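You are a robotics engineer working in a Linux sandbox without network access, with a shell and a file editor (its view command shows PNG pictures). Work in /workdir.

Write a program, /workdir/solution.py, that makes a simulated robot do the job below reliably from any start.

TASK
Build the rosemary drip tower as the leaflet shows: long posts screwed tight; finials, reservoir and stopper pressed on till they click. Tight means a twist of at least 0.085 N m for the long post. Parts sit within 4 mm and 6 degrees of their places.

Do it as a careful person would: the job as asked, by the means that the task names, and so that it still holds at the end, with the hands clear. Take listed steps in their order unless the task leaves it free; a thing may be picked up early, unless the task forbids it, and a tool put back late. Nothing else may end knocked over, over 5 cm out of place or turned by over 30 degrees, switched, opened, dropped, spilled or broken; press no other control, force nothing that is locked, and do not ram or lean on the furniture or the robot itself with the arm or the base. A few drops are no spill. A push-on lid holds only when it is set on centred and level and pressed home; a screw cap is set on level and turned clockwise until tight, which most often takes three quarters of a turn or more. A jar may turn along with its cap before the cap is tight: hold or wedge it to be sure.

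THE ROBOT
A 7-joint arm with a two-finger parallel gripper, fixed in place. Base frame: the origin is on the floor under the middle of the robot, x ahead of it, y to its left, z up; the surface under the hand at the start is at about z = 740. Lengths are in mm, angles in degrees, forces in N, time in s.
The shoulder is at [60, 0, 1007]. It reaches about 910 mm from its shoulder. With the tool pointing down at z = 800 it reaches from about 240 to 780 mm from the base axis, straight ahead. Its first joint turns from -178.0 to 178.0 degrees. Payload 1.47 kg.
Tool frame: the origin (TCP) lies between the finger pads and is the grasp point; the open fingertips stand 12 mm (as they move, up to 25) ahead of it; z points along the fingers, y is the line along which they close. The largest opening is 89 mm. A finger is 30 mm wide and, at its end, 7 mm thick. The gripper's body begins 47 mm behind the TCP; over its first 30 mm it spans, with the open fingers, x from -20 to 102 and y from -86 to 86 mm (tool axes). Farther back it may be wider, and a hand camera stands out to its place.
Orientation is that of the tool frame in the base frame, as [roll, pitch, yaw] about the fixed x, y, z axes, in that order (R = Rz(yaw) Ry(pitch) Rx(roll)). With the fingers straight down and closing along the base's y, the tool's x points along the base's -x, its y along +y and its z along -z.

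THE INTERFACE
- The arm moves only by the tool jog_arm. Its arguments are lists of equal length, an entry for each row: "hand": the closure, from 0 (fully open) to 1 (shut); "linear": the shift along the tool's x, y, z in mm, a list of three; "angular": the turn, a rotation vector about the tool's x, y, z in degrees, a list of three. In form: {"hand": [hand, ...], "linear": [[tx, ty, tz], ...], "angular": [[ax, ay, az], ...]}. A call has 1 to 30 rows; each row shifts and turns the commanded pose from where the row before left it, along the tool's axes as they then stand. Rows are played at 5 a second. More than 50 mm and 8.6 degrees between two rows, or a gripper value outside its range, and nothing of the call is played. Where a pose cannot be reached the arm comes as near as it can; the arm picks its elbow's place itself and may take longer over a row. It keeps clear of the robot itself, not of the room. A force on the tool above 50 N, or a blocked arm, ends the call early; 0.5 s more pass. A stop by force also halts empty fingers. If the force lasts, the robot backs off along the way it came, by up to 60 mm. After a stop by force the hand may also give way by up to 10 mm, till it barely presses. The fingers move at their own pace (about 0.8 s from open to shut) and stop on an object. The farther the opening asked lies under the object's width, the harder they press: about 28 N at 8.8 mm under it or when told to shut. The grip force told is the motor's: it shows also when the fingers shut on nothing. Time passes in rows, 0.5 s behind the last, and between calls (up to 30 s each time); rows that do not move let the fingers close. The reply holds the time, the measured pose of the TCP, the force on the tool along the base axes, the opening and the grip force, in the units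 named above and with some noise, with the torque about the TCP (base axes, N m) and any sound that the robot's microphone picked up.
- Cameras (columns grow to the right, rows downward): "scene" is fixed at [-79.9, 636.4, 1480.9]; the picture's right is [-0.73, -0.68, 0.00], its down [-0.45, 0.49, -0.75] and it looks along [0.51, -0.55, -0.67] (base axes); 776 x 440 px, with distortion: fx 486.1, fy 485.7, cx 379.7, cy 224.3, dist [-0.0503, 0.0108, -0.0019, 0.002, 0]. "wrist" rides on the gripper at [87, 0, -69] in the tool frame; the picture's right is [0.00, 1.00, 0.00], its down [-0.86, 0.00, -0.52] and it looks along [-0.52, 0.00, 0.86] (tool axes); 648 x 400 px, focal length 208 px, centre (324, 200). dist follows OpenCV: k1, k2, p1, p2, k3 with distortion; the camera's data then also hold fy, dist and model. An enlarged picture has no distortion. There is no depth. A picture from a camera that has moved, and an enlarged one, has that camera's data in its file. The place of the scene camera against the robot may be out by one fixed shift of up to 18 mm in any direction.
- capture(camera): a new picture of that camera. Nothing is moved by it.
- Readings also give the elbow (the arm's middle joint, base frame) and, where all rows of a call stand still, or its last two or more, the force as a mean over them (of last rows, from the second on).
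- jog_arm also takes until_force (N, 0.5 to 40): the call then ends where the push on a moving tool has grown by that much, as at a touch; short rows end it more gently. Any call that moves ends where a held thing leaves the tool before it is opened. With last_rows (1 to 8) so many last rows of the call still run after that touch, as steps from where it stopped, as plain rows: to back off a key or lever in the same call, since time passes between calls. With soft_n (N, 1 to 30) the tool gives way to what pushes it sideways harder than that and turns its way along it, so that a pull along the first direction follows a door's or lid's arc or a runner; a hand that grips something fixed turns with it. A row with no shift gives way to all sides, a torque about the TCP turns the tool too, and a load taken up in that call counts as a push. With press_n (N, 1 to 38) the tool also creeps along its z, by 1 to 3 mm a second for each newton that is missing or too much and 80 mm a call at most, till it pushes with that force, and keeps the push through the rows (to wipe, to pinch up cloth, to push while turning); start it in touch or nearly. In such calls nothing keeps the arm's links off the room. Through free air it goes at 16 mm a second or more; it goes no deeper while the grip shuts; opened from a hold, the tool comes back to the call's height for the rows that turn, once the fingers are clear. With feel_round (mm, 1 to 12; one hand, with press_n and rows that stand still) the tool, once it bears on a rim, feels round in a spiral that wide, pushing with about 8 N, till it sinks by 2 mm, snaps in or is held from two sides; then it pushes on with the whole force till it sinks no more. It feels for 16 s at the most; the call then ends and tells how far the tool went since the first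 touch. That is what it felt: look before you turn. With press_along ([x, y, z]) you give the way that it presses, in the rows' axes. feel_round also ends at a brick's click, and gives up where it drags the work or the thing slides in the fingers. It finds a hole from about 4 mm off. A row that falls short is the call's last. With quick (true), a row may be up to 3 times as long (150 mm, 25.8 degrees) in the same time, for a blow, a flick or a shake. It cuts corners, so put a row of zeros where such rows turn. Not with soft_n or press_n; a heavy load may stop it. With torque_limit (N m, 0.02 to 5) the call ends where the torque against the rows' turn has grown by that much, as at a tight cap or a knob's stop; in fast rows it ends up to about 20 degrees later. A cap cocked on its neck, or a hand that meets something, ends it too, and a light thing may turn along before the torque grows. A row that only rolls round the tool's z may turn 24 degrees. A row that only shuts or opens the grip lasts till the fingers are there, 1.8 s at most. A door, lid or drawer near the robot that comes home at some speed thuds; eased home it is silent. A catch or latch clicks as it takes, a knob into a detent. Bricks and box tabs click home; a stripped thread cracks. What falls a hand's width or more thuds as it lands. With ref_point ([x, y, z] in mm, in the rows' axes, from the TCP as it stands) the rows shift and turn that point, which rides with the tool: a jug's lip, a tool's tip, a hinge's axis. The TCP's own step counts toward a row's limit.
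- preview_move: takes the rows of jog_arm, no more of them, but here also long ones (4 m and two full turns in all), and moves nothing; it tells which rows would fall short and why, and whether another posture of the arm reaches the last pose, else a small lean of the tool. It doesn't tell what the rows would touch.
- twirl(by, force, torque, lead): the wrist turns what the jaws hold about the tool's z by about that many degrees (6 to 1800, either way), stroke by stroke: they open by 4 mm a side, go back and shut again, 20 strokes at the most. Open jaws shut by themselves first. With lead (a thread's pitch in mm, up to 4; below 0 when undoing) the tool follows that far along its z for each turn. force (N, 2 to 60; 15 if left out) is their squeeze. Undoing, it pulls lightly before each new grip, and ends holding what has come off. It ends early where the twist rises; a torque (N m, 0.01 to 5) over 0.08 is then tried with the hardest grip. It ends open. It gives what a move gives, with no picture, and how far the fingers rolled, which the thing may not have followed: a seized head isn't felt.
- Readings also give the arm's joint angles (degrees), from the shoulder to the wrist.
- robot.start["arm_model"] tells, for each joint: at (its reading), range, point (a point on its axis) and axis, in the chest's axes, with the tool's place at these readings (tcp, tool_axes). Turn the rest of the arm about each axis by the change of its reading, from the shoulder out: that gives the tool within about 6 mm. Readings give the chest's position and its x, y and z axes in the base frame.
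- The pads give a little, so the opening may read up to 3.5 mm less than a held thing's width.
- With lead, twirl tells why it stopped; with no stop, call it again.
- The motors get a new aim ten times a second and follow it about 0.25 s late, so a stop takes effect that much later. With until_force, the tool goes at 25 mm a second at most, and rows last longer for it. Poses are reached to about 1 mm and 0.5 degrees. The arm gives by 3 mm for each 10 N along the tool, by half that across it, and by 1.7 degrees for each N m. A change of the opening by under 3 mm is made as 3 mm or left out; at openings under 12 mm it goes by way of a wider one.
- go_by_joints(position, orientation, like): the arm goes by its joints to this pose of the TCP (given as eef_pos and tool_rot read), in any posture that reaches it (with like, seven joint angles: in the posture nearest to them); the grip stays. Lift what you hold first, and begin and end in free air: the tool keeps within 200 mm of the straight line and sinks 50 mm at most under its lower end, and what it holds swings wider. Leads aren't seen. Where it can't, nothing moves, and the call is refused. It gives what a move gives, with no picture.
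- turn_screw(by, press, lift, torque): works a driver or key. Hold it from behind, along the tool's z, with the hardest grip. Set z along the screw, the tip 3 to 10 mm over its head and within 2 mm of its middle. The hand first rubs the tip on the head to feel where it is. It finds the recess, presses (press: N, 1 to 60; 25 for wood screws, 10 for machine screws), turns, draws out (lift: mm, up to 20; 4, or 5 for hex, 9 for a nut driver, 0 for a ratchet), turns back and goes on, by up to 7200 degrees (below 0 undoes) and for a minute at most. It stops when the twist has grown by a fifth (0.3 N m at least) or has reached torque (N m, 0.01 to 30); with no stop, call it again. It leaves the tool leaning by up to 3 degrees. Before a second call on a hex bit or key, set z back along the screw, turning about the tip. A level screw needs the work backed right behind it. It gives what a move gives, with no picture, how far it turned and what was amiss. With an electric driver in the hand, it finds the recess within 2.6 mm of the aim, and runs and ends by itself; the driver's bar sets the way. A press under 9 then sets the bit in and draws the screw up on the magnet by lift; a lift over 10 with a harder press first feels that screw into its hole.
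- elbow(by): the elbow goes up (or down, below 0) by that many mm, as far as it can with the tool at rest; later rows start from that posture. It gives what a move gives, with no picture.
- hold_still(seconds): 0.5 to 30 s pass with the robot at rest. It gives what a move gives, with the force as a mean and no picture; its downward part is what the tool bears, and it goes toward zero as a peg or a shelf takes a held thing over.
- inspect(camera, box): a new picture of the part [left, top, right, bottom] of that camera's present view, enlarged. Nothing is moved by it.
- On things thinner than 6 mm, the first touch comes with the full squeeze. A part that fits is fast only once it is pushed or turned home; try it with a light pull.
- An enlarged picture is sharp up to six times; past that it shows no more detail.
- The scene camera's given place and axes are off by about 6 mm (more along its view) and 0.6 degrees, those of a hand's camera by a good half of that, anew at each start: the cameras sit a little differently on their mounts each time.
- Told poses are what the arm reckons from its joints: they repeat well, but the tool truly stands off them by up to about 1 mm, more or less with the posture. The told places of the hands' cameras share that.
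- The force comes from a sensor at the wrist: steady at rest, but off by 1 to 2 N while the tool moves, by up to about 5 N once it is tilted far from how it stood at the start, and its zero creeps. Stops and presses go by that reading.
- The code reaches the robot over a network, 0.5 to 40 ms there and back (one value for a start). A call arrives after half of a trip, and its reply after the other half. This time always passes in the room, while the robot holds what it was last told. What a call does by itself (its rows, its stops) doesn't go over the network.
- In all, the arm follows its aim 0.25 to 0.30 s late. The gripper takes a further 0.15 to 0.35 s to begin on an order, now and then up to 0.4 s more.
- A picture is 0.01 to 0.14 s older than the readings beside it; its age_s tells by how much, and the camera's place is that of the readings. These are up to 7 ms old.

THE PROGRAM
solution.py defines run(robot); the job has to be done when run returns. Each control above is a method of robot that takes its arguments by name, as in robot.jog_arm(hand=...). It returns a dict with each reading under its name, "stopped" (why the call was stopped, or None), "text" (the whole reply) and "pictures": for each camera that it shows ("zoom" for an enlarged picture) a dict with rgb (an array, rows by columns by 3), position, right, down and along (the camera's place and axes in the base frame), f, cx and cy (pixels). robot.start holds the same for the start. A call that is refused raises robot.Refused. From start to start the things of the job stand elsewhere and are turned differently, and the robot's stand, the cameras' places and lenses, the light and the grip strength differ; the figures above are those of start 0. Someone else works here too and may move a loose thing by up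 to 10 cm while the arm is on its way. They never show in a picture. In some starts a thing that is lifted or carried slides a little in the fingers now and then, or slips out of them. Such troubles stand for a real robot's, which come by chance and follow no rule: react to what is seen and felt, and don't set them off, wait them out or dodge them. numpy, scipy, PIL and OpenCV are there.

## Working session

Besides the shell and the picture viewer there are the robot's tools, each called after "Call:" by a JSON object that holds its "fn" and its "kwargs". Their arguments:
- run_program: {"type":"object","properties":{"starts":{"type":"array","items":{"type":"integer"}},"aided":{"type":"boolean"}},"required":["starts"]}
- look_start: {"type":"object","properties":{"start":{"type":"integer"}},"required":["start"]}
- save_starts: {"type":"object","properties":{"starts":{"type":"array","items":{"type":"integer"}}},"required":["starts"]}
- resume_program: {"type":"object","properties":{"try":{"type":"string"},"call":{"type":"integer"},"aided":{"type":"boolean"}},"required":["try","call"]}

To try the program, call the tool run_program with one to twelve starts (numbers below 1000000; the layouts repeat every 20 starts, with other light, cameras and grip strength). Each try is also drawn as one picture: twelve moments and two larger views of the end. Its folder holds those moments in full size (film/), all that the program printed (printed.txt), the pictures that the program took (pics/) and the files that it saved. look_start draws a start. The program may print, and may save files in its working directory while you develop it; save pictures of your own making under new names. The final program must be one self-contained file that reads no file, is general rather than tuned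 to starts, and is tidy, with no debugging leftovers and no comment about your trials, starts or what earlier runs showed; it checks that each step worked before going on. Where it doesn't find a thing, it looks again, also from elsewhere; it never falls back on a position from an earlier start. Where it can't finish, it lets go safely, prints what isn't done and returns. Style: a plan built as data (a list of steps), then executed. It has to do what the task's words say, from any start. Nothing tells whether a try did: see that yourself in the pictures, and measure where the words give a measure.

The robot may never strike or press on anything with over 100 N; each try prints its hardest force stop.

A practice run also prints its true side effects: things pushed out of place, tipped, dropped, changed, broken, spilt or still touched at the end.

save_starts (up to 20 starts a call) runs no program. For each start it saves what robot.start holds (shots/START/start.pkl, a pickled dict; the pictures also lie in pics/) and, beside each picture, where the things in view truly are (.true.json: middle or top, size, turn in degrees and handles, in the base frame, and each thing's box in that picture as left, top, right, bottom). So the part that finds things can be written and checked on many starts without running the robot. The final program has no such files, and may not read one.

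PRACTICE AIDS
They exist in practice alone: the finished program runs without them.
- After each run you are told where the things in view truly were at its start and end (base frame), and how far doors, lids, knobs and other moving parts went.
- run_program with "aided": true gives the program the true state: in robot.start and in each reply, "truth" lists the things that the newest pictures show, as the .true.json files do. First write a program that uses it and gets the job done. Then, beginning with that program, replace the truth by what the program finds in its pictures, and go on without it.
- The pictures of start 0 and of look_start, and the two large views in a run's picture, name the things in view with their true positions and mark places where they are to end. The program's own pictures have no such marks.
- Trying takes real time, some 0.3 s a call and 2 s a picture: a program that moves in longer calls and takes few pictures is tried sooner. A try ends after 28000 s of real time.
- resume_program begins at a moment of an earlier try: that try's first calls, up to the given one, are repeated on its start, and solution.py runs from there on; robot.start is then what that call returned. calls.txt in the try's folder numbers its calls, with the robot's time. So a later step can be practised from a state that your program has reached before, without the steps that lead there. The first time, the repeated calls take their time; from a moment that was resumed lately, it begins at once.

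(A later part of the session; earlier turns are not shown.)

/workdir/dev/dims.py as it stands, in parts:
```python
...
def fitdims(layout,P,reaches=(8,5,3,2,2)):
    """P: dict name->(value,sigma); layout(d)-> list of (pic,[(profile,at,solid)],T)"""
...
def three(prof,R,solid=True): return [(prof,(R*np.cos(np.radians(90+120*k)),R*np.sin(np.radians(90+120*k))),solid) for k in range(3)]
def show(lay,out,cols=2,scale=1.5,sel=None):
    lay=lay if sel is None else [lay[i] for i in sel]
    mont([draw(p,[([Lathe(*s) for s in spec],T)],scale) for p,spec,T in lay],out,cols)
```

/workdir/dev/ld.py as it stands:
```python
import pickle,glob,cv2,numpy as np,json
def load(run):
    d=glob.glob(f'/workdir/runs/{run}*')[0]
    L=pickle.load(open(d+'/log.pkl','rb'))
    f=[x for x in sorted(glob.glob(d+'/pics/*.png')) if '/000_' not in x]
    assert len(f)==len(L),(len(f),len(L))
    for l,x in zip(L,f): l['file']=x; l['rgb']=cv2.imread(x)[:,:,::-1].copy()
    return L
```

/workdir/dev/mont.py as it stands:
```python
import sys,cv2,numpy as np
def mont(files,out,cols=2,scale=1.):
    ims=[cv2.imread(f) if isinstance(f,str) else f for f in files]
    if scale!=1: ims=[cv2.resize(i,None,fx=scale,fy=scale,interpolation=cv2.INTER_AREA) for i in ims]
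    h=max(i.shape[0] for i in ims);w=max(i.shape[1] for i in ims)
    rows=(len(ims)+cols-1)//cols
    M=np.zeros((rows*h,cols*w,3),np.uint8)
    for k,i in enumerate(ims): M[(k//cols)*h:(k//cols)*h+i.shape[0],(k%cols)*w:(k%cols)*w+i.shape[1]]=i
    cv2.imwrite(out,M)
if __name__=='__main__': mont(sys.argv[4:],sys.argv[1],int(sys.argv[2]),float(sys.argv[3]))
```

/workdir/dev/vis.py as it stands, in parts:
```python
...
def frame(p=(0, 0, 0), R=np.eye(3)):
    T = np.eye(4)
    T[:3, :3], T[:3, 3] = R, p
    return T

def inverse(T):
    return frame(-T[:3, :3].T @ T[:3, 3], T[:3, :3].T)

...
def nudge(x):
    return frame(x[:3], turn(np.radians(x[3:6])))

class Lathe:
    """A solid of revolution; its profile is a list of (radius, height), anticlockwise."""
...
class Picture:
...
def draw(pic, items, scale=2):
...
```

Call:
{"fn": "run_program", "kwargs": {"starts": [4]}}

```text
start 4: the program ran to its end; ended at 162 s after 163 calls; force stops 0; side effects: none; picture: runs/007_start4/film.png
truly, at the start (base frame, mm): tower base middle [516.0, -17.0, 757.0], turned -85.0 degrees; short post middle [452.0, 254.0, 791.0], turned -75.0 degrees; short post middle [466.0, 201.0, 791.0], turned -75.0 degrees; short post middle [479.0, 148.0, 791.0], turned -75.0 degrees; ring shelf middle [546.0, -231.0, 745.0], turned 105.0 degrees; ring shelf middle [598.0, -423.0, 745.0], turned -76.0 degrees; drip dish middle [363.0, 111.0, 747.0], turned 178.0 degrees; small carafe middle [257.0, 112.0, 773.0], turned 120.0 degrees; infusion cup middle [305.0, 212.0, 770.0], turned 149.0 degrees; steel filter middle [478.0, 367.0, 766.0], turned -33.0 degrees; rosemary pod middle [312.0, -301.0, 769.0], turned 127.0 degrees; spreader lid middle [391.0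, -502.0, 748.0], turned 88.0 degrees; drip valve middle [413.0, -361.0, 761.0], turned 168.0 degrees; long post middle [504.0, 268.0, 810.0], turned -75.0 degrees; finial middle [546.0, 389.0, 751.0], turned 147.0 degrees; long post middle [518.0, 214.0, 810.0], turned -75.0 degrees
truly, at the end (base frame, mm): tower base middle [516.0, -17.0, 757.0], turned -85.0 degrees; short post middle [452.0, 254.0, 791.0], turned -75.0 degrees; short post middle [466.0, 201.0, 791.0], turned -75.0 degrees; short post middle [479.0, 148.0, 791.0], turned -75.0 degrees; ring shelf middle [546.0, -231.0, 745.0], turned 105.0 degrees; ring shelf middle [598.0, -423.0, 745.0], turned -76.0 degrees; drip dish middle [363.0, 111.0, 747.0], turned 178.0 degrees; small carafe middle [257.0, 112.0, 773.0], turned 120.0 degrees; infusion cup middle [305.0, 212.0, 770.0], turned 149.0 degrees; steel filter middle [478.0, 367.0, 766.0], turned -33.0 degrees; rosemary pod middle [312.0, -301.0, 769.0], turned 127.0 degrees; spreader lid middle [391.0, -502.0, 748.0], turned 88.0 degrees; drip valve middle [413.0, -361.0, 761.0], turned 168.0 degrees; long post middle [504.0, 268.0, 810.0], turned -75.0 degrees; finial middle [546.0, 389.0, 751.0], turned 147.0 degrees; long post middle [518.0, 214.0, 810.0], turned -75.0 degrees
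step [499.7, -231.3, 960.4] [-180.0, -10.2, -0.1]
step [499.7, -231.3, 960.4] [-180.0, -10.2, -0.1]
step [500.5, -230.7, 960.3] [-180.0, -10.2, -0.2]
step [500.9, -231.6, 960.4] [-180.0, -10.1, -0.2]
step [501.2, -231.3, 960.5] [-180.0, -10.2, -0.1]
step [501.2, -231.3, 960.5] [-180.0, -10.2, -0.1]
step [501.2, -231.3, 960.5] [-180.0, -10.2, -0.1]
step [501.2, -231.3, 960.5] [-180.0, -10.2, -0.1]
still [ 501.2 -231.3  960.5]
still [ 501.2 -231.3  960.5]
still [ 501.2 -231.4  960.5]
step [501.1, -231.4, 960.5] [-180.0, -10.2, -0.2]
step [501.2, -231.4, 960.5] [-180.0, -10.2, -0.1]
step [501.2, -231.3, 960.5] [-180.0, -10.2, -0.1]
step [501.2, -231.3, 960.5] [-180.0, -10.2, -0.1]
step [501.2, -231.3, 960.5] [-180.0, -10.2, -0.1]
step [500.3, -230.5, 960.4] [-180.0, -10.2, -0.1]
step [500.3, -230.7, 960.3] [-180.0, -10.2, -0.1]
step [499.9, -231.2, 960.3] [-180.0, -10.2, -0.1]
go [ 500. -231.  940.] err [-0.3 -0.3 -0.5] [0.1 0.  0. ] q [-97.4  24.2  78.1 112.4 -26.3  64.8  -8.6] F [-0.4, 0.3, 0.1] None t 43.6
go [ 500. -231.  940.] err [0.5 1.  0.5] [ 0.  -0.  -0.1] q [-97.4  24.1  78.2 112.4 -26.3  64.8  -8.5] F [-0.2, 0.3, 0.0] None t 44.4
go [ 500. -231.  940.] err [-0.3 -1.6 -0.2] [ 0.   0.1 -0.1] q [-97.5  24.3  78.  112.4 -26.4  64.7  -8.7] F [-0.3, 0.0, -0.1] None t 45.1
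go [ 500. -231.  940.] err [-0.1  0.4 -0.3] [ 0.   0.1 -0.1] q [-97.6  24.1  78.2 112.6 -26.2  64.6  -8.6] F [-0.2, 0.5, 0.0] None t 45.9
```

```bash
cd /workdir
cat > dev/t2.py <<'EOF'
from dims import *
L=load('007')
Rg=[Picture(l) for l in L if l['tag']=='ring']
def lay(d):
    Mt=nudge([d[k] for k in ['cx','cy','cz','ca','cb','cc']])
    spec=[([(d['ri'],0),(d['ro'],0),(d['ro'],d['h']),(d['ri'],d['h']),(d['ri'],0)],)]+three([(d['rh'],d['h']),(d['rh'],d['h']-.01)],d['R'],False)
    T=nudge([d['x'],d['y'],d['z'],0,0,d['yaw']])
    return [(p,spec,inverse(p.told@Mt)@T) for p in Rg]
P=dict(cx=(0,4),cy=(-3,4),cz=(0,4),ca=(0,.5),cb=(0,.5),cc=(0,.5),x=(546,1),y=(-231,1),z=(740,1),yaw=(105,1),ri=(25,1),ro=(68,1),h=(10,.3),rh=(4.4,.5),R=(53,1))
d=fitdims(lay,P,(20,12,8,5,3,2,2))
for sel in ([0,1,2,3,4],[0,2,4,5]):
    R0=Rg; Rg=[R0[i] for i in sel]; fitdims(lay,{k:(d[k],P[k][1]) for k in P},(3,2,2)); Rg=R0
show(lay(d),'/tmp/a.png',2,1,[0,5])
pickle.dump(d,open('/tmp/cal7.pkl','wb'))
EOF
cd dev; python3 t2.py
```

```text
cx=1.07(0.64) cy=-1.41(0.15) cz=-4.32(0.30) ca=0.16(0.04) cb=-0.17(0.20) cc=-0.10(0.30) x=545.67(0.03) y=-231.38(0.03) z=739.68(0.30) yaw=105.00(1.00) ri=25.27(0.05) ro=68.09(0.10) h=9.90(0.27) rh=4.40(0.50) R=53.00(1.00)
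inliers [0.87 0.85 0.81 0.84 0.84 0.87 0.9  0.92]
cx=1.24(0.89) cy=-1.59(0.75) cz=-3.78(2.37) ca=0.15(0.13) cb=-0.24(0.27) cc=-0.13(0.42) x=545.67(0.03) y=-231.42(0.04) z=739.64(0.98) yaw=105.00(1.00) ri=25.22(0.28) ro=67.92(0.75) h=9.82(0.29) rh=4.40(0.50) R=53.00(1.00)
inliers [0.86 0.85 0.82 0.83 0.84]
cx=1.51(0.79) cy=-1.27(0.58) cz=-4.13(0.95) ca=0.22(0.07) cb=-0.30(0.26) cc=-0.16(0.42) x=545.67(0.05) y=-231.46(0.05) z=739.65(0.97) yaw=105.00(1.00) ri=25.24(0.08) ro=68.02(0.16) h=9.83(0.28) rh=4.40(0.50) R=53.00(1.00)
inliers [0.87 0.78 0.84 0.87]
```

```bash
cd /workdir/dev; sed -i "s/three(\[(d\['rh'\],d\['h'\]),(d\['rh'\],d\['h'\]-.01)\]/three([(d['rh']+1,d['h']),(d['rh'],d['h']),(d['rh'],d['h']-1)]/" t2.py; python3 t2.py | head -2
cat > t3.py <<'EOF'
from dims import *
c=pickle.load(open('/tmp/cal7.pkl','rb'))
M7=nudge([c[k] for k in ['cx','cy','cz','ca','cb','cc']])
L7=load('007'); L6=load('006')
def pics(tag,use6=True): return [Picture(l) for l in L7+(L6 if use6 else []) if l['tag']==tag]
def one(tag,xy,prof,P,reaches=(10,6,4,3,2,2),glass=False,pose=None,extra={},P_=None):
    ps=P_ or pics(tag)
    P=dict(x=(xy[0]-.3,1),y=(xy[1]-.3,1),**P,**extra)
    for i in range(len(ps)):
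        for a in 'xyz': P[f'_{a}{i}']=(0,.15)
    def lay(d):
        T=pose(d) if pose else nudge([d['x'],d['y'],c['z'],0,0,0])
        return [(p,prof(d),inverse(frame([d[f'_{a}{i}'] for a in 'xyz'])@p.told@M7)@T) for i,p in enumerate(ps)]
    import io,contextlib,re
    s=io.StringIO()
    with contextlib.redirect_stdout(s): d=fitdims(lay,P,reaches)
    print(tag,re.sub(r'_\w\d+=\S+ ?','',s.getvalue()).replace('\n',' '))
    return lay(d)
if __name__=='__main__':
    from mont import mont
    mont([l['rgb'][::-1,::-1,::-1][:,100:548] for l in L7 if l['tag'] in('valve','stopper','res','dish','carafe','cup','filter','finial','long','short')][1::2][:8]+[l['rgb'][::-1,::-1,::-1][:,100:548] for l in L7 if l['tag'] in ('long','short','stud')][i] for i in ()] if 0 else [l['rgb'][::-1,::-1,::-1][:,100:548] for l in [[m for m in L7 if m['tag']==t][1] for t in ('valve','stopper','res','dish','carafe','cup','filter','finial','long','short','stud')]],'/tmp/a.png',4,.8)
EOF
sed -i 's/^    mont(\[l\[.rgb.\].*if 0 else /    mont(/' t3.py; python3 t3.py
```

```text
cx=1.14(0.56) cy=-1.42(0.14) cz=-4.33(0.29) ca=0.15(0.04) cb=-0.20(0.18) cc=-0.07(0.27) x=545.66(0.03) y=-231.38(0.03) z=739.71(0.30) yaw=105.14(0.32) ri=25.27(0.05) ro=68.09(0.09) h=9.90(0.27) rh=4.36(0.06) R=54.07(0.11)
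inliers [0.88 0.87 0.83 0.86 0.84 0.88 0.91 0.92]
```

View /tmp/a.png

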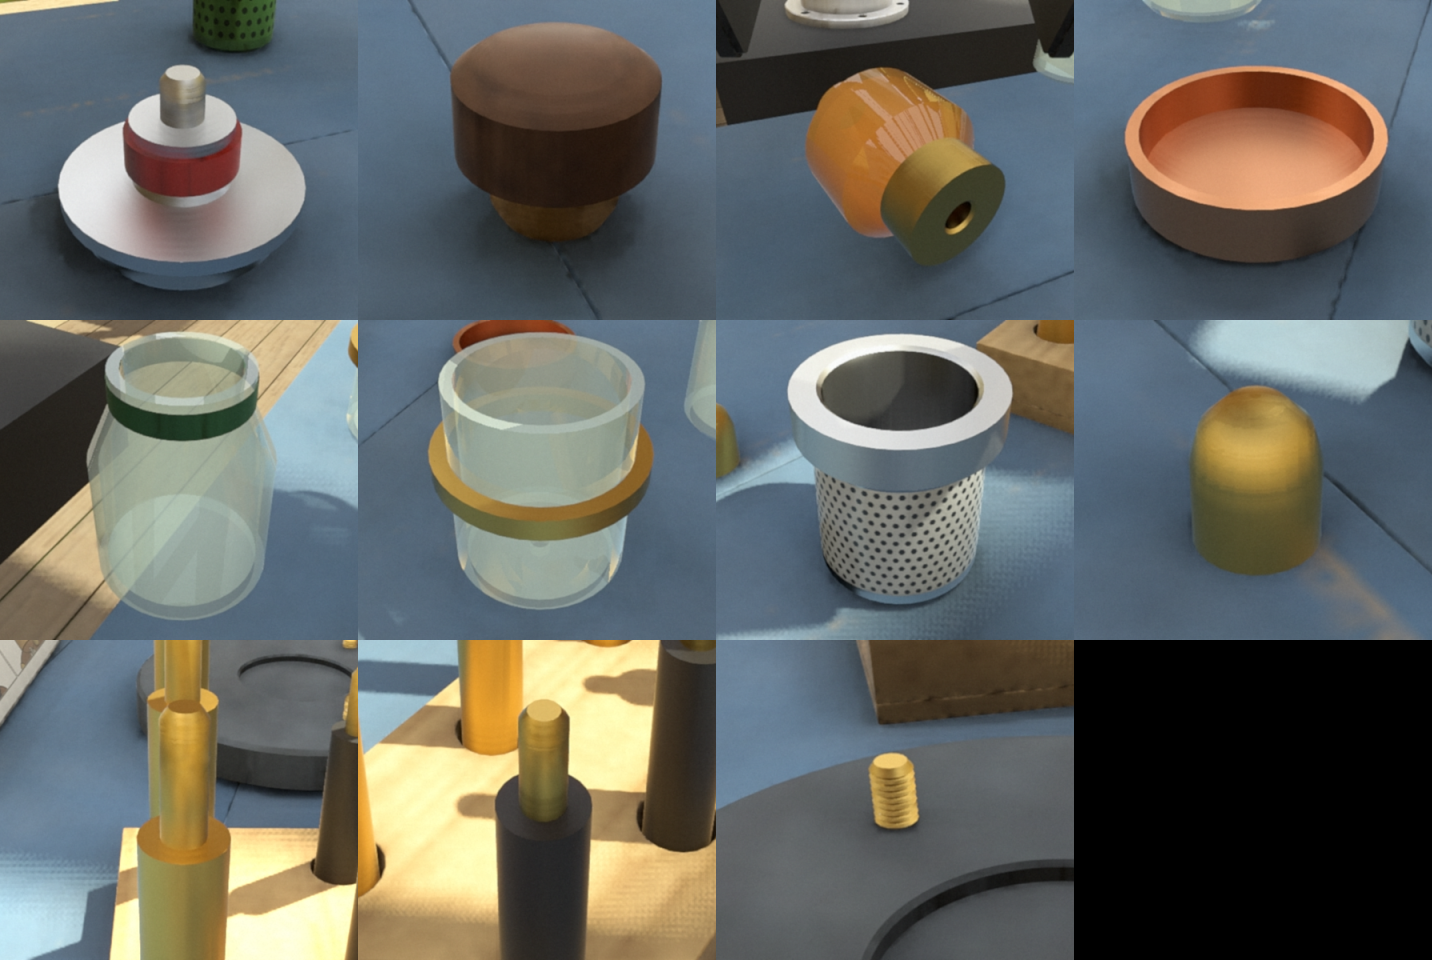

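```bash
cd /workdir/dev; python3 t2.py >/dev/null; cat > t4.py <<'EOF'
from t3 import *
def gen(prof,glass=False):
    """numbers given as strings are parameters"""
    return lambda d:[([tuple(d[v] if isinstance(v,str) else v for v in p) for p in prof],(0,0),not glass)]
def PP(**k): return {a:(b,1.5) for a,b in k.items()}
R=(16,10,6,4,3,2,2)
out=[]
out+=one('valve',(413,-361),gen([(0,0),('r0',0),('r1','h0'),('r1','h1'),('rf','h1'),('rf','h2'),('rb','h2'),('rb','h3'),('rr','h3'),('rr','h4'),('rb','h4'),('rb','h5'),('rn','h5'),('rn','h6'),('rt','h7'),(0,'h7')]),PP(r0=18,r1=24.5,h0=5,h1=9,rf=29,h2=13,rb=12,h3=17,rr=13,h4=27,h5=30,rn=5,h6=40,rt=3.5,h7=42),R)[1:2]
out+=one('stopper',(390,-189),gen([(0,0),('r0',0),('r1','h0'),('r1','h1'),('r2','h1'),('r2','h2'),('r3','h3'),(0,'h3')]),PP(r0=8,r1=10,h0=4,h1=11,r2=14.5,h2=24,r3=10,h3=26),(40,25)+R)[1:2]
out+=one('dish',(363,111),gen([(0,0),('r0',0),('r0','h'),('r1','h'),('r1','h1'),(0,'h1')]),PP(r0=29.3,h=15,r1=26.3,h1=3),R)[1:2]
out+=one('carafe',(257,112),gen([(0,0),('r0',0),('r1','h0'),('r1','h1'),('r2','h2'),('r2','h3'),('r2','h'),('r3','h'),('r3','h2'),(21,42),(21,4),(0,4)]),PP(r0=23.5,h0=2,r1=25,h1=44,r2=17,h2=57,h3=64,h=66,r3=14),R)[1:2]
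out+=one('cup',(305,212),gen([(0,0),('r0',0),('r1','h0'),('r1','h1'),('r2','h1'),('r2','h2'),('r1','h2'),('r1','h'),('r3','h'),('r3',4),(0,4)]),PP(r0=23,h0=3,r1=24.5,h1=30,r2=29,h2=35,h=60,r3=21.5),R)[1:2]
out+=one('filter',(478,367),gen([(0,0),('r0',0),('r1','h0'),('r1','h1'),('r2','h1'),('r2','h'),('r3','h'),('r4','h2'),('r4',3),(0,3)]),PP(r0=19.5,h0=2,r1=21,h1=42,r2=24.5,h=52,r3=18,r4=17,h2=50.5),R)[1:2]
out+=one('pod',(312,-301),gen([(0,0),('r0',0),('r1','h0'),('r1','h1'),('r2','h'),(0,'h')]),dict(PP(r0=15,h0=2,r1=16.5,h1=56.5,r2=15),h=(58,.3)),R)[1:2]
out+=one('lid',(391,-502),gen([(0,0),('r0',0),('r0','h'),(0,'h')]),dict(PP(r0=23.5),h=(17,.3)),R)[1:2]
out+=one('finial',(546,389),lambda d:[([(0,0),(d['r'],0)]+[(d['r']*np.cos(t),d['h0']+(d['h']-d['h0'])*np.sin(t)) for t in np.radians([0,15,30,45,60,75])]+[(0,d['h'])],)],PP(r=9,h0=12.5,h=21.5),R)[1:2]
post=lambda :gen([(0,6),('r',6),('r','h0'),('rp','h0'),('rp','h1'),('rt','h'),(0,'h')])
out+=one('long',(504,268),post(),PP(r=8,h0=113,rp=4,h1=133,rt=2.5,h=135),R,P_=pics('long',False))[0:1]
out+=one('short',(452,254),post(),PP(r=8,h0=77,rp=4,h1=94,rt=2.5,h=96),R,P_=pics('short',False))[1:2]
out+=one('base',(516,-17),lambda d:[([(0,0),(d['r'],0),(d['r'],d['h0']),(d['r1'],d['h']),(d['r2'],d['h']),(d['r3'],d['h2']),(d['r3'],d['h1']),(0,d['h1'])],)]+three([(d['rs'],d['h']),(d['rs'],d['h3']),(d['rt'],d['h4']),(0,d['h4'])],d['R']),PP(r=83,h0=20,r1=81,h=22,r2=31,r3=30,h2=21,h1=18,rs=4,h3=33.5,rt=2.8,h4=35,R=54),R,pose=lambda d:nudge([d['x'],d['y'],c['z'],0,0,d['yaw']]),extra=dict(yaw=(-85,1)),P_=pics('base',False)+pics('stud',False))[1:2]
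mont([draw(p,[([Lathe(*s) for s in spec],T)],1)[::-1,::-1][:,100:548] for p,spec,T in out],'/tmp/a.png',4,.9)
EOF
python3 t4.py
```

```text
valve x=412.57(0.09) y=-361.25(0.10) r0=18.00(1.50) r1=24.58(0.80) h0=5.13(1.05) h1=11.17(0.17) rf=29.07(0.03) h2=15.17(0.15) rb=12.07(0.03) h3=19.12(0.16) rr=13.43(0.03) h4=28.09(0.15) h5=31.11(0.14) rn=4.93(0.04) h6=40.24(0.26) rt=3.67(0.05) h7=42.15(0.15)  inliers [0.83 0.83 0.8  0.8 ] 
stopper x=392.48(0.08) y=-188.02(0.13) r0=7.56(0.19) r1=9.59(0.13) h0=3.36(0.36) h1=11.43(0.17) r2=14.43(0.03) h2=23.40(0.16) r3=14.45(0.03) h3=23.42(0.15)  inliers [0.86 0.77 0.79 0.88] 
dish x=362.88(0.09) y=110.66(0.10) r0=29.07(0.03) h=15.13(0.11) r1=26.06(0.03) h1=4.05(0.13)  inliers [0.79 0.79 0.7  0.73] 
carafe x=256.89(0.11) y=111.58(0.10) r0=22.18(0.20) h0=3.68(0.22) r1=24.78(0.04) h1=40.84(0.26) r2=18.05(0.03) h2=56.30(0.46) h3=64.00(1.50) h=66.61(0.14) r3=14.87(0.03)  inliers [0.84 0.83 0.88 0.88] 
cup x=304.58(0.08) y=211.25(0.08) r0=21.55(0.17) h0=4.04(0.15) r1=24.54(0.02) h1=34.13(0.13) r2=28.95(0.04) h2=34.14(0.13) h=60.13(0.09) r3=21.41(0.03)  inliers [0.62 0.7  0.62 0.68] 
filter x=477.88(0.08) y=366.42(0.08) r0=19.40(0.13) h0=3.42(0.31) r1=20.67(0.05) h1=42.10(0.14) r2=24.56(0.02) h=51.99(0.11) r3=18.38(0.03) r4=18.02(0.11) h2=49.91(1.08)  inliers [0.79 0.78 0.82 0.8 ] 
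pod x=311.23(0.12) y=-301.05(0.16) r0=14.53(0.27) h0=2.51(0.27) r1=16.47(0.04) h1=55.29(0.30) r2=14.99(0.04) h=58.00(0.18)  inliers [0.7  0.83] 
lid x=390.60(0.11) y=-501.92(0.13) r0=23.59(0.03) h=16.97(0.12)  inliers [0.93 0.9 ] 
finial x=546.06(0.09) y=388.10(0.10) r=8.87(0.04) h0=11.98(0.34) h=22.46(0.14)  inliers [0.85 0.69 0.89 0.84] 
long x=503.87(0.12) y=267.04(0.32) r=7.88(0.03) h0=111.49(0.30) rp=3.97(0.04) h1=133.49(0.33) rt=2.54(0.08) h=135.42(0.25)  inliers [0.64 0.68 0.67] 
short x=451.36(0.28) y=253.42(0.24) r=7.89(0.04) h0=76.41(0.48) rp=3.96(0.05) h1=94.39(0.49) rt=2.57(0.06) h=96.42(0.42)  inliers [0.63 0.85] 
base x=514.90(0.06) y=-17.90(0.08) r=82.79(0.12) h0=21.32(0.24) r1=82.12(0.08) h=22.39(0.11) r2=29.90(0.04) r3=29.91(0.06) h2=21.00(1.50) h1=19.52(0.13) rs=4.01(0.02) h3=33.67(0.20) rt=3.00(0.02) h4=35.44(0.11) R=53.91(0.06) yaw=-84.88(0.04)  inliers [0.64 0.79 0.67 0.56 0.74 0.75 0.79 0.8 ] 
```

View /tmp/a.png

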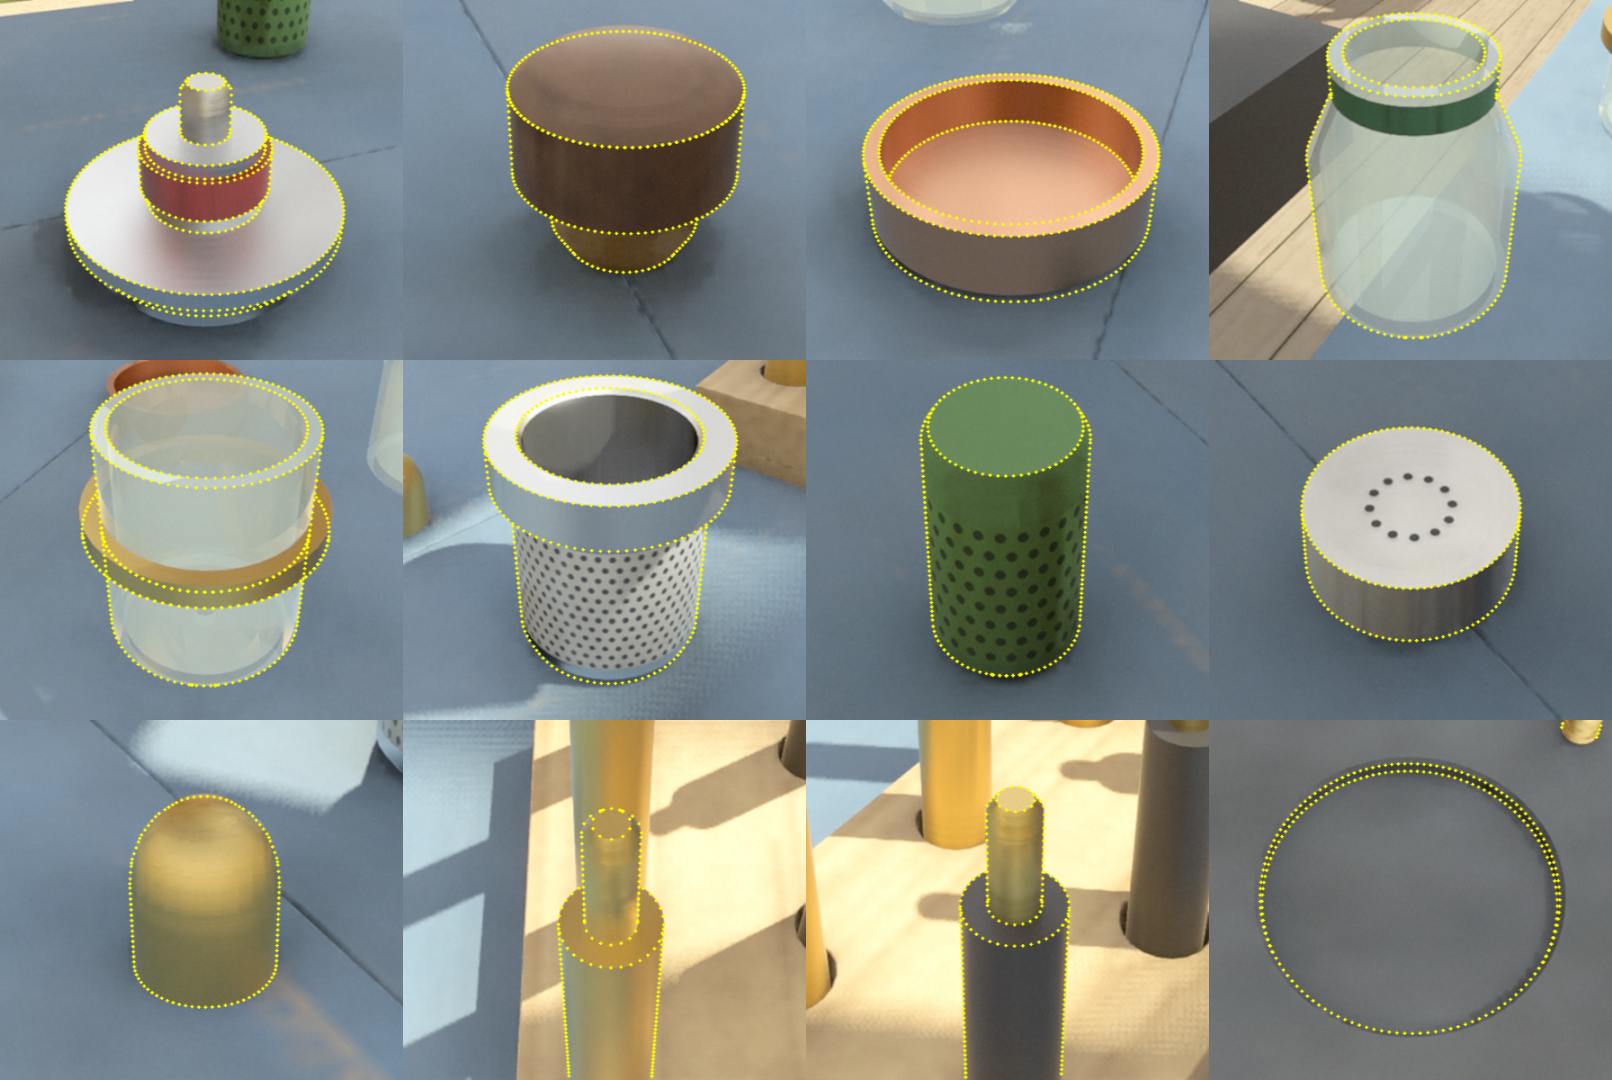

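```bash
cd /workdir/dev; cat > t5.py <<'EOF'
from t3 import *
def gen(prof,glass=False):
    return lambda d:[([tuple(d[v] if isinstance(v,str) else v for v in p) for p in prof],(0,0),not glass)]
def PP(**k): return {a:(b,1.5) for a,b in k.items()}
R=(5,4,3,2,2)
out=[]
out+=one('valve',(412.9,-361),gen([(0,0),('r0',0),('r0','h0'),(24.6,'h1'),(24.6,11.1),(29.07,11.1),(29.07,15.1),(12,15.1),(12,19.1),(13.4,19.1),(13.4,28.1),(12,28.1),(12,31.1),(5,31.1),(5,40.2),(3.65,42.1),(0,42.1)]),PP(r0=21,h0=1,h1=5),(12,8)+R)[1:2]
out+=one('stopper',(392.8,-187.7),gen([(0,0),(7.55,0),(9.6,3.4),(9.6,11.4),(14.45,11.4),(14.45,23.4),(11,'h1'),(6,'h2'),(0,'h3')]),PP(h1=25,h2=26.3,h3=27),R)[1:2]
out+=one('dish',(363.2,111),gen([(0,0),('r1',0),('r0','h0'),('r0',15.1),(26.06,15.1),(26.06,4),(0,4)]),PP(r0=29.07,r1=27.5,h0=2),R)[1:2]
out+=one('carafe',(257.2,111.9),gen([(0,0),(22.2,0),(24.8,3.7),(24.8,41),('r4','h2'),('r2','h2'),('r2','h3'),('r4','h3'),('r4','h'),('r3','h'),('r3','h2'),(21,42),(21,4),(0,4)]),PP(r2=18.2,r4=17.9,h2=56.3,h3=63.5,h=66.4,r3=14.9),R)[1:2]
out+=one('cup',(304.9,211.55),gen([(0,0),(21.55,0),(24.54,4),(24.54,'h1'),('r2','h1'),('r2','h2'),(24.54,'h2'),(24.54,60.1),(21.4,60.1),(21.4,4),(0,4)]),PP(h1=34.1,r2=29,h2=39),R)[1:2]
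out+=one('filter',(478.2,366.7),gen([(0,0),('r0',0),('r1','h0'),('r1',42.1),(24.56,42.1),(24.56,52),('r3',52),('r4','h2'),('r4',3),(0,3)]),PP(r0=18,h0=3,r1=20.67,r3=18.4,r4=17.1,h2=50.5),R)[1:2]
def rp(d):
    a=np.radians(d['yaw']); ax=np.array([np.cos(a),np.sin(a),0]); 
    return frame(np.array([d['x'],d['y'],c['z']+d['r2']])-ax*40,np.c_[np.cross([0,0,1],ax),[0,0,1],ax])
spec=gen([(0,8),('rs',8),('rs',0),('r0',0),('r0','h0'),('r2','h1'),('r2','h2'),('r3','h3'),('r3','h'),('r4','h'),('r4',62),(0,62)])
P=dict(rs=(5.5,1),r0=(18,2),h0=(16,3),r2=(27,2),h1=(25,3),h2=(54,3),r3=(13,2),h3=(64,3),h=(78,3),r4=(10,1),yaw=(190,8))
import t3
ps=pics('res')
best=[]
for x in (334,340):
  for yaw in (185,195):
    P['yaw']=(yaw,8)
    ls=one('res',(x,-50),spec,{k:v for k,v in P.items()},(30,24,16,12,8,6,4,3,2,2),pose=rp,P_=ps)
    best.append(ls)
out+=[best[0][1],best[0][3]]
mont([draw(p,[([Lathe(*s) for s in spec],T)],1)[::-1,::-1][:,100:548] for p,spec,T in out],'/tmp/a.png',4,.8)
EOF
python3 t5.py
```

```text
valve x=412.56(0.08) y=-361.23(0.08) r0=22.54(0.07) h0=0.80(0.55) h1=4.98(1.42)  inliers [0.83 0.86 0.82 0.81] 
stopper x=392.51(0.08) y=-187.97(0.09) h1=25.00(1.50) h2=26.30(1.50) h3=27.00(1.50)  inliers [0.86 0.73 0.78 0.85] 
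dish x=362.87(0.08) y=110.66(0.09) r0=29.07(0.02) r1=27.54(0.12) h0=1.66(0.08)  inliers [0.87 0.89 0.75 0.79] 
carafe x=256.90(0.08) y=111.60(0.08) r2=18.18(0.04) r4=18.13(0.03) h2=57.60(0.08) h3=64.25(0.08) h=66.61(0.07) r3=14.88(0.03)  inliers [0.84 0.85 0.88 0.88] 
cup x=304.57(0.08) y=211.24(0.08) h1=34.27(0.08) r2=29.05(0.03) h2=40.04(0.06)  inliers [0.86 0.9  0.85 0.89] 
filter x=477.88(0.08) y=366.41(0.08) r0=18.00(1.50) h0=3.08(0.15) r1=20.64(0.05) r3=18.38(0.03) r4=17.40(0.03) h2=50.84(0.06)  inliers [0.81 0.86 0.78 0.84] 
res x=336.71(0.09) y=-53.21(0.09) rs=6.12(0.16) r0=18.87(0.05) h0=16.07(0.09) r2=28.13(0.04) h1=23.91(0.08) h2=53.94(0.10) r3=13.75(0.14) h3=64.08(0.20) h=76.23(0.18) r4=10.00(1.00) yaw=193.20(0.09)  inliers [0.7  0.74 0.71 0.71] 
res x=336.71(0.09) y=-53.21(0.09) rs=6.14(0.16) r0=18.88(0.05) h0=16.07(0.09) r2=28.13(0.04) h1=23.91(0.08) h2=53.94(0.10) r3=13.77(0.14) h3=64.09(0.20) h=76.21(0.18) r4=10.00(1.00) yaw=193.21(0.09)  inliers [0.7  0.75 0.71 0.71] 
res x=336.77(0.09) y=-53.22(0.09) rs=6.15(0.16) r0=18.87(0.05) h0=16.09(0.09) r2=28.13(0.04) h1=23.93(0.08) h2=53.97(0.10) r3=13.76(0.14) h3=64.16(0.20) h=76.23(0.18) r4=10.00(1.00) yaw=193.19(0.09)  inliers [0.7  0.76 0.71 0.71] 
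res x=336.76(0.09) y=-53.22(0.09) rs=4.53(0.35) r0=18.87(0.05) h0=16.08(0.09) r2=28.13(0.04) h1=23.93(0.08) h2=53.97(0.11) r3=13.80(0.14) h3=64.13(0.20) h=76.18(0.17) r4=10.00(1.00) yaw=193.21(0.09)  inliers [0.67 0.73 0.68 0.73] 
```

View /tmp/a.png

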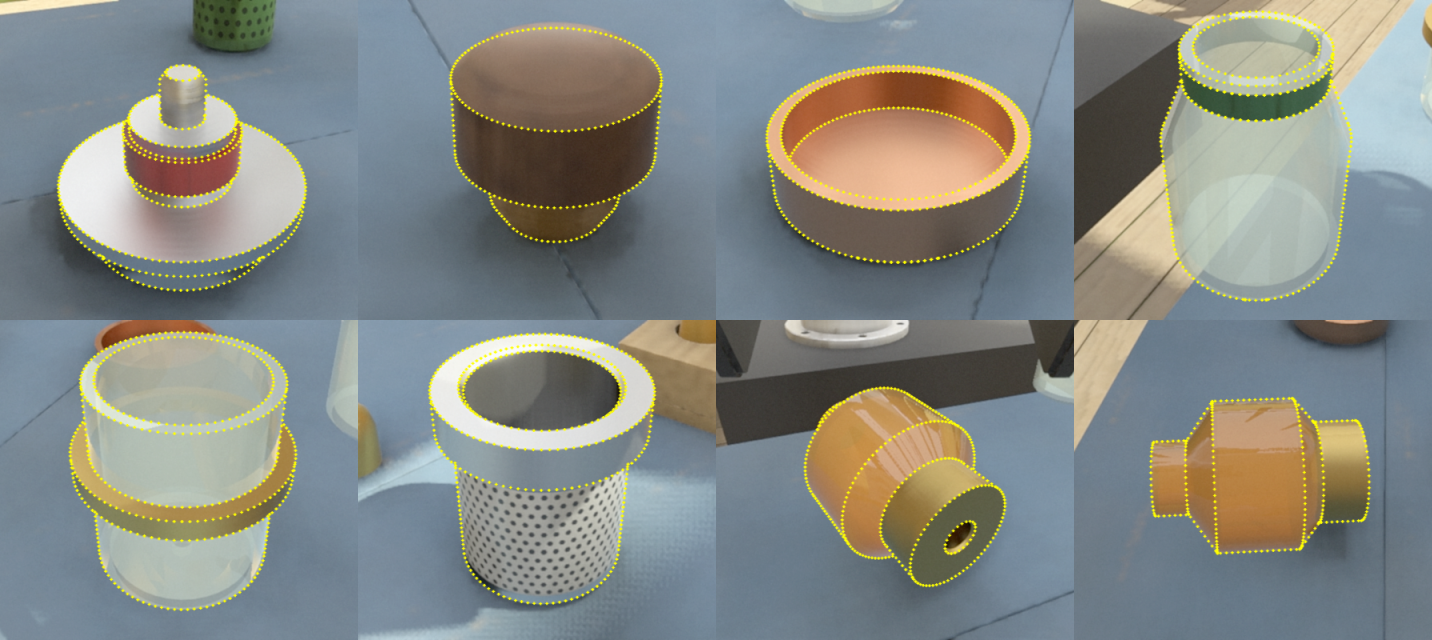

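```bash
cd /workdir; cat > dev/shapes.py <<'EOF'
from vis import *
CIRCLE = [54 * np.array([np.cos(a), np.sin(a)]) for a in np.radians([90, 210, 330])]
def post(body, pin):
    return [(0, 0), (7.9, 0), (7.9, body), (4, body), (4, body + pin - 2), (2.55, body + pin), (0, body + pin)]
PROFILE = {
 "base": [(0,0),(82.9,0),(82.9,21),(82,22.2),(30.9,22.2),(29.9,21.2),(29.9,19.2),(0,19.2)],
 "stud": [(4,22.2),(4,33.5),(3,35.2),(0,35.2)],
 "long post": post(105,24), "short post": post(70,20),
 "dish": [(0,0),(27.5,0),(29.07,1.6),(29.07,15.1),(26.06,15.1),(26.06,4),(0,4)],
 "carafe": [(0,0),(22.2,0),(24.8,3.7),(24.8,41),(18.15,56.5),(18.15,66.5),(14.9,66.5),(14.9,56),(21,42),(21,4),(0,4)],  # green band 57.6..64.2
 "shelf": [(25.27,0),(68.05,0),(68.05,10),(25.27,10),(25.27,0)],  # holes r 4.36 on CIRCLE
 "cup": [(0,0),(21.55,0),(24.54,4),(24.54,34.2),(29.05,34.2),(29.05,40),(24.54,40),(24.54,60.1),(21.4,60.1),(21.4,4),(0,4)],
 "filter": [(0,0),(18,0),(20.65,3),(20.65,42.1),(24.56,42.1),(24.56,52),(18.4,52),(17.4,50.85),(17.4,3),(0,3)],
 "pod": [(0,0),(14.5,0),(16.47,2.5),(16.47,55.3),(15,58),(0,58)],
 "lid": [(0,0),(23.55,0),(23.55,17),(0,17)],
 "finial": [(0,0),(8.9,0)]+[(8.9*np.cos(t),12+10.3*np.sin(t)) for t in np.radians([0,15,30,45,60,75])]+[(0,22.3)],
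 "valve": [(0,0),(22.4,0),(24.6,4),(24.6,11.1),(29.07,11.1),(29.07,15.1),(12,15.1),(12,19.1),(13.4,19.1),(13.4,28.1),(12,28.1),(12,31.1),(5,31.1),(5,40.2),(3.65,42.1),(0,42.1)],
 "reservoir": [(0,11),(5.3,11),(5.3,1),(6.15,0),(18.9,0),(18.9,16),(28.1,24),(28.1,54),(13.8,64),(13.8,76.2),(10,76.2),(10,62),(0,62)],
 "stopper": [(0,0),(7.55,0),(9.6,3.4),(9.6,11.4),(14.45,11.4),(14.45,23.4),(12.5,25.2),(7,27),(0,27.5)],
}
EOF
cat > dev/t6.py <<'EOF'
import pickle,json,numpy as np,cv2
from mont import mont
np.set_printoptions(suppress=True,linewidth=200)
def project(c,X):
    d=X-c['position']; z=d@c['along']; x=d@c['right']/z; y=d@c['down']/z
    k=c.get('dist',np.zeros(5)); r2=x*x+y*y; g=1+k[0]*r2+k[1]*r2**2
    return np.stack([c['cx']+c['f']*(x*g+2*k[2]*x*y+k[3]*(r2+2*x*x)),c['cy']+c.get('fy',c['f'])*(y*g+k[2]*(r2+2*y*y)+2*k[3]*x*y)],-1).astype(np.float32)
out=[]
for i in range(20):
    s=pickle.load(open(f'../shots/{i}/start.pkl','rb')); c=s['pictures']['scene']
    g=np.arange(-700,1500,4.); X=np.stack([*np.meshgrid(g,g-200,indexing='xy'),np.full((len(g),)*2,740)],-1)
    uv=project(c,X); o=cv2.remap(c['rgb'],uv[...,0],uv[...,1],1).astype(np.float32)
    o=cv2.blur(o,(3,3)); m=((o[...,2]>1.15*o[...,0]+5)&(o[...,1]>o[...,0])).astype(np.uint8)
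    m=cv2.morphologyEx(m,cv2.MORPH_OPEN,np.ones((5,5)))
    (cx,cy),(w,h),a=cv2.minAreaRect(X[m>0][:,:2].astype(np.float32))
    if w<h: w,h,a=h,w,a+90
    u=np.array([np.cos(np.radians(a)),np.sin(np.radians(a)),0]); v=np.cross([0,0,1],u); C=np.array([cx,cy,740])
    if v@C<0: u,v=-u,-v
    print(i,round(w),round(h),round(np.degrees(np.arctan2(v[1],v[0]))),'J1 axis in table frame',np.round([(np.array([60,0,740])-C)@u,(np.array([60,0,740])-C)@v]),np.median(o[m>0],0),end=' | ' if i%2==0 else '\n')
    A,B=np.meshgrid(np.arange(-650,650,3.5),np.arange(400,-380,-3.5))
    uv=project(c,C+A[...,None]*u+B[...,None]*v); out.append(cv2.remap(c['rgb'][:,:,::-1],uv[...,0],uv[...,1],1))
mont(out,'/tmp/a.png',4)
EOF
cd dev; python3 t6.py
```

```text
0 1196 708 0 J1 axis in table frame [  42. -538.] [ 76.22222   90.666664 103.77778 ] | 1 1182 704 45 J1 axis in table frame [  25. -655.] [ 75.22222   89.666664 102.333336]
2 1222 721 45 J1 axis in table frame [  74. -618.] [ 83.333336 100.888885 119.22222 ] | 3 1202 716 45 J1 axis in table frame [  -2. -596.] [ 83.333336 101.77778  122.22222 ]
4 1208 716 0 J1 axis in table frame [ -44. -546.] [ 77.44444   93.77778  109.666664] | 5 1200 724 0 J1 axis in table frame [ 104. -574.] [ 78.333336  95.22222  111.44444 ]
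6 1207 721 45 J1 axis in table frame [  36. -628.] [69.27778  82.111115 96.22222 ] | 7 1185 699 45 J1 axis in table frame [ -10. -658.] [ 77.       96.55556 121.     ]
8 1203 706 44 J1 axis in table frame [ -40. -662.] [70.666664 82.666664 96.666664] | 9 1179 724 45 J1 axis in table frame [  44. -605.] [ 81.888885  97.44444  118.666664]
10 1189 703 45 J1 axis in table frame [   9. -647.] [ 75.333336  87.888885 107.22222 ] | 11 1199 707 44 J1 axis in table frame [  82. -607.] [ 83.333336 100.22222  116.44444 ]
12 1196 707 45 J1 axis in table frame [  69. -628.] [ 76.333336  87.666664 101.111115] | 13 1196 722 45 J1 axis in table frame [  52. -616.] [ 76.44444   89.888885 102.      ]
14 1226 714 46 J1 axis in table frame [  60. -607.] [ 80.        94.333336 106.77778 ] | 15 1219 733 45 J1 axis in table frame [ -27. -629.] [ 83.333336  99.666664 115.111115]
16 1194 713 45 J1 axis in table frame [ -11. -690.] [ 78.55556   94.55556  112.111115] | 17 1225 710 46 J1 axis in table frame [   6. -623.] [ 79.22222  94.44444 108.44444]
18 1242 741 45 J1 axis in table frame [ -21. -636.] [ 99.       120.888885 139.33333 ] | 19 1215 713 45 J1 axis in table frame [  38. -730.] [66.22222 78.22222 98.77778]
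```

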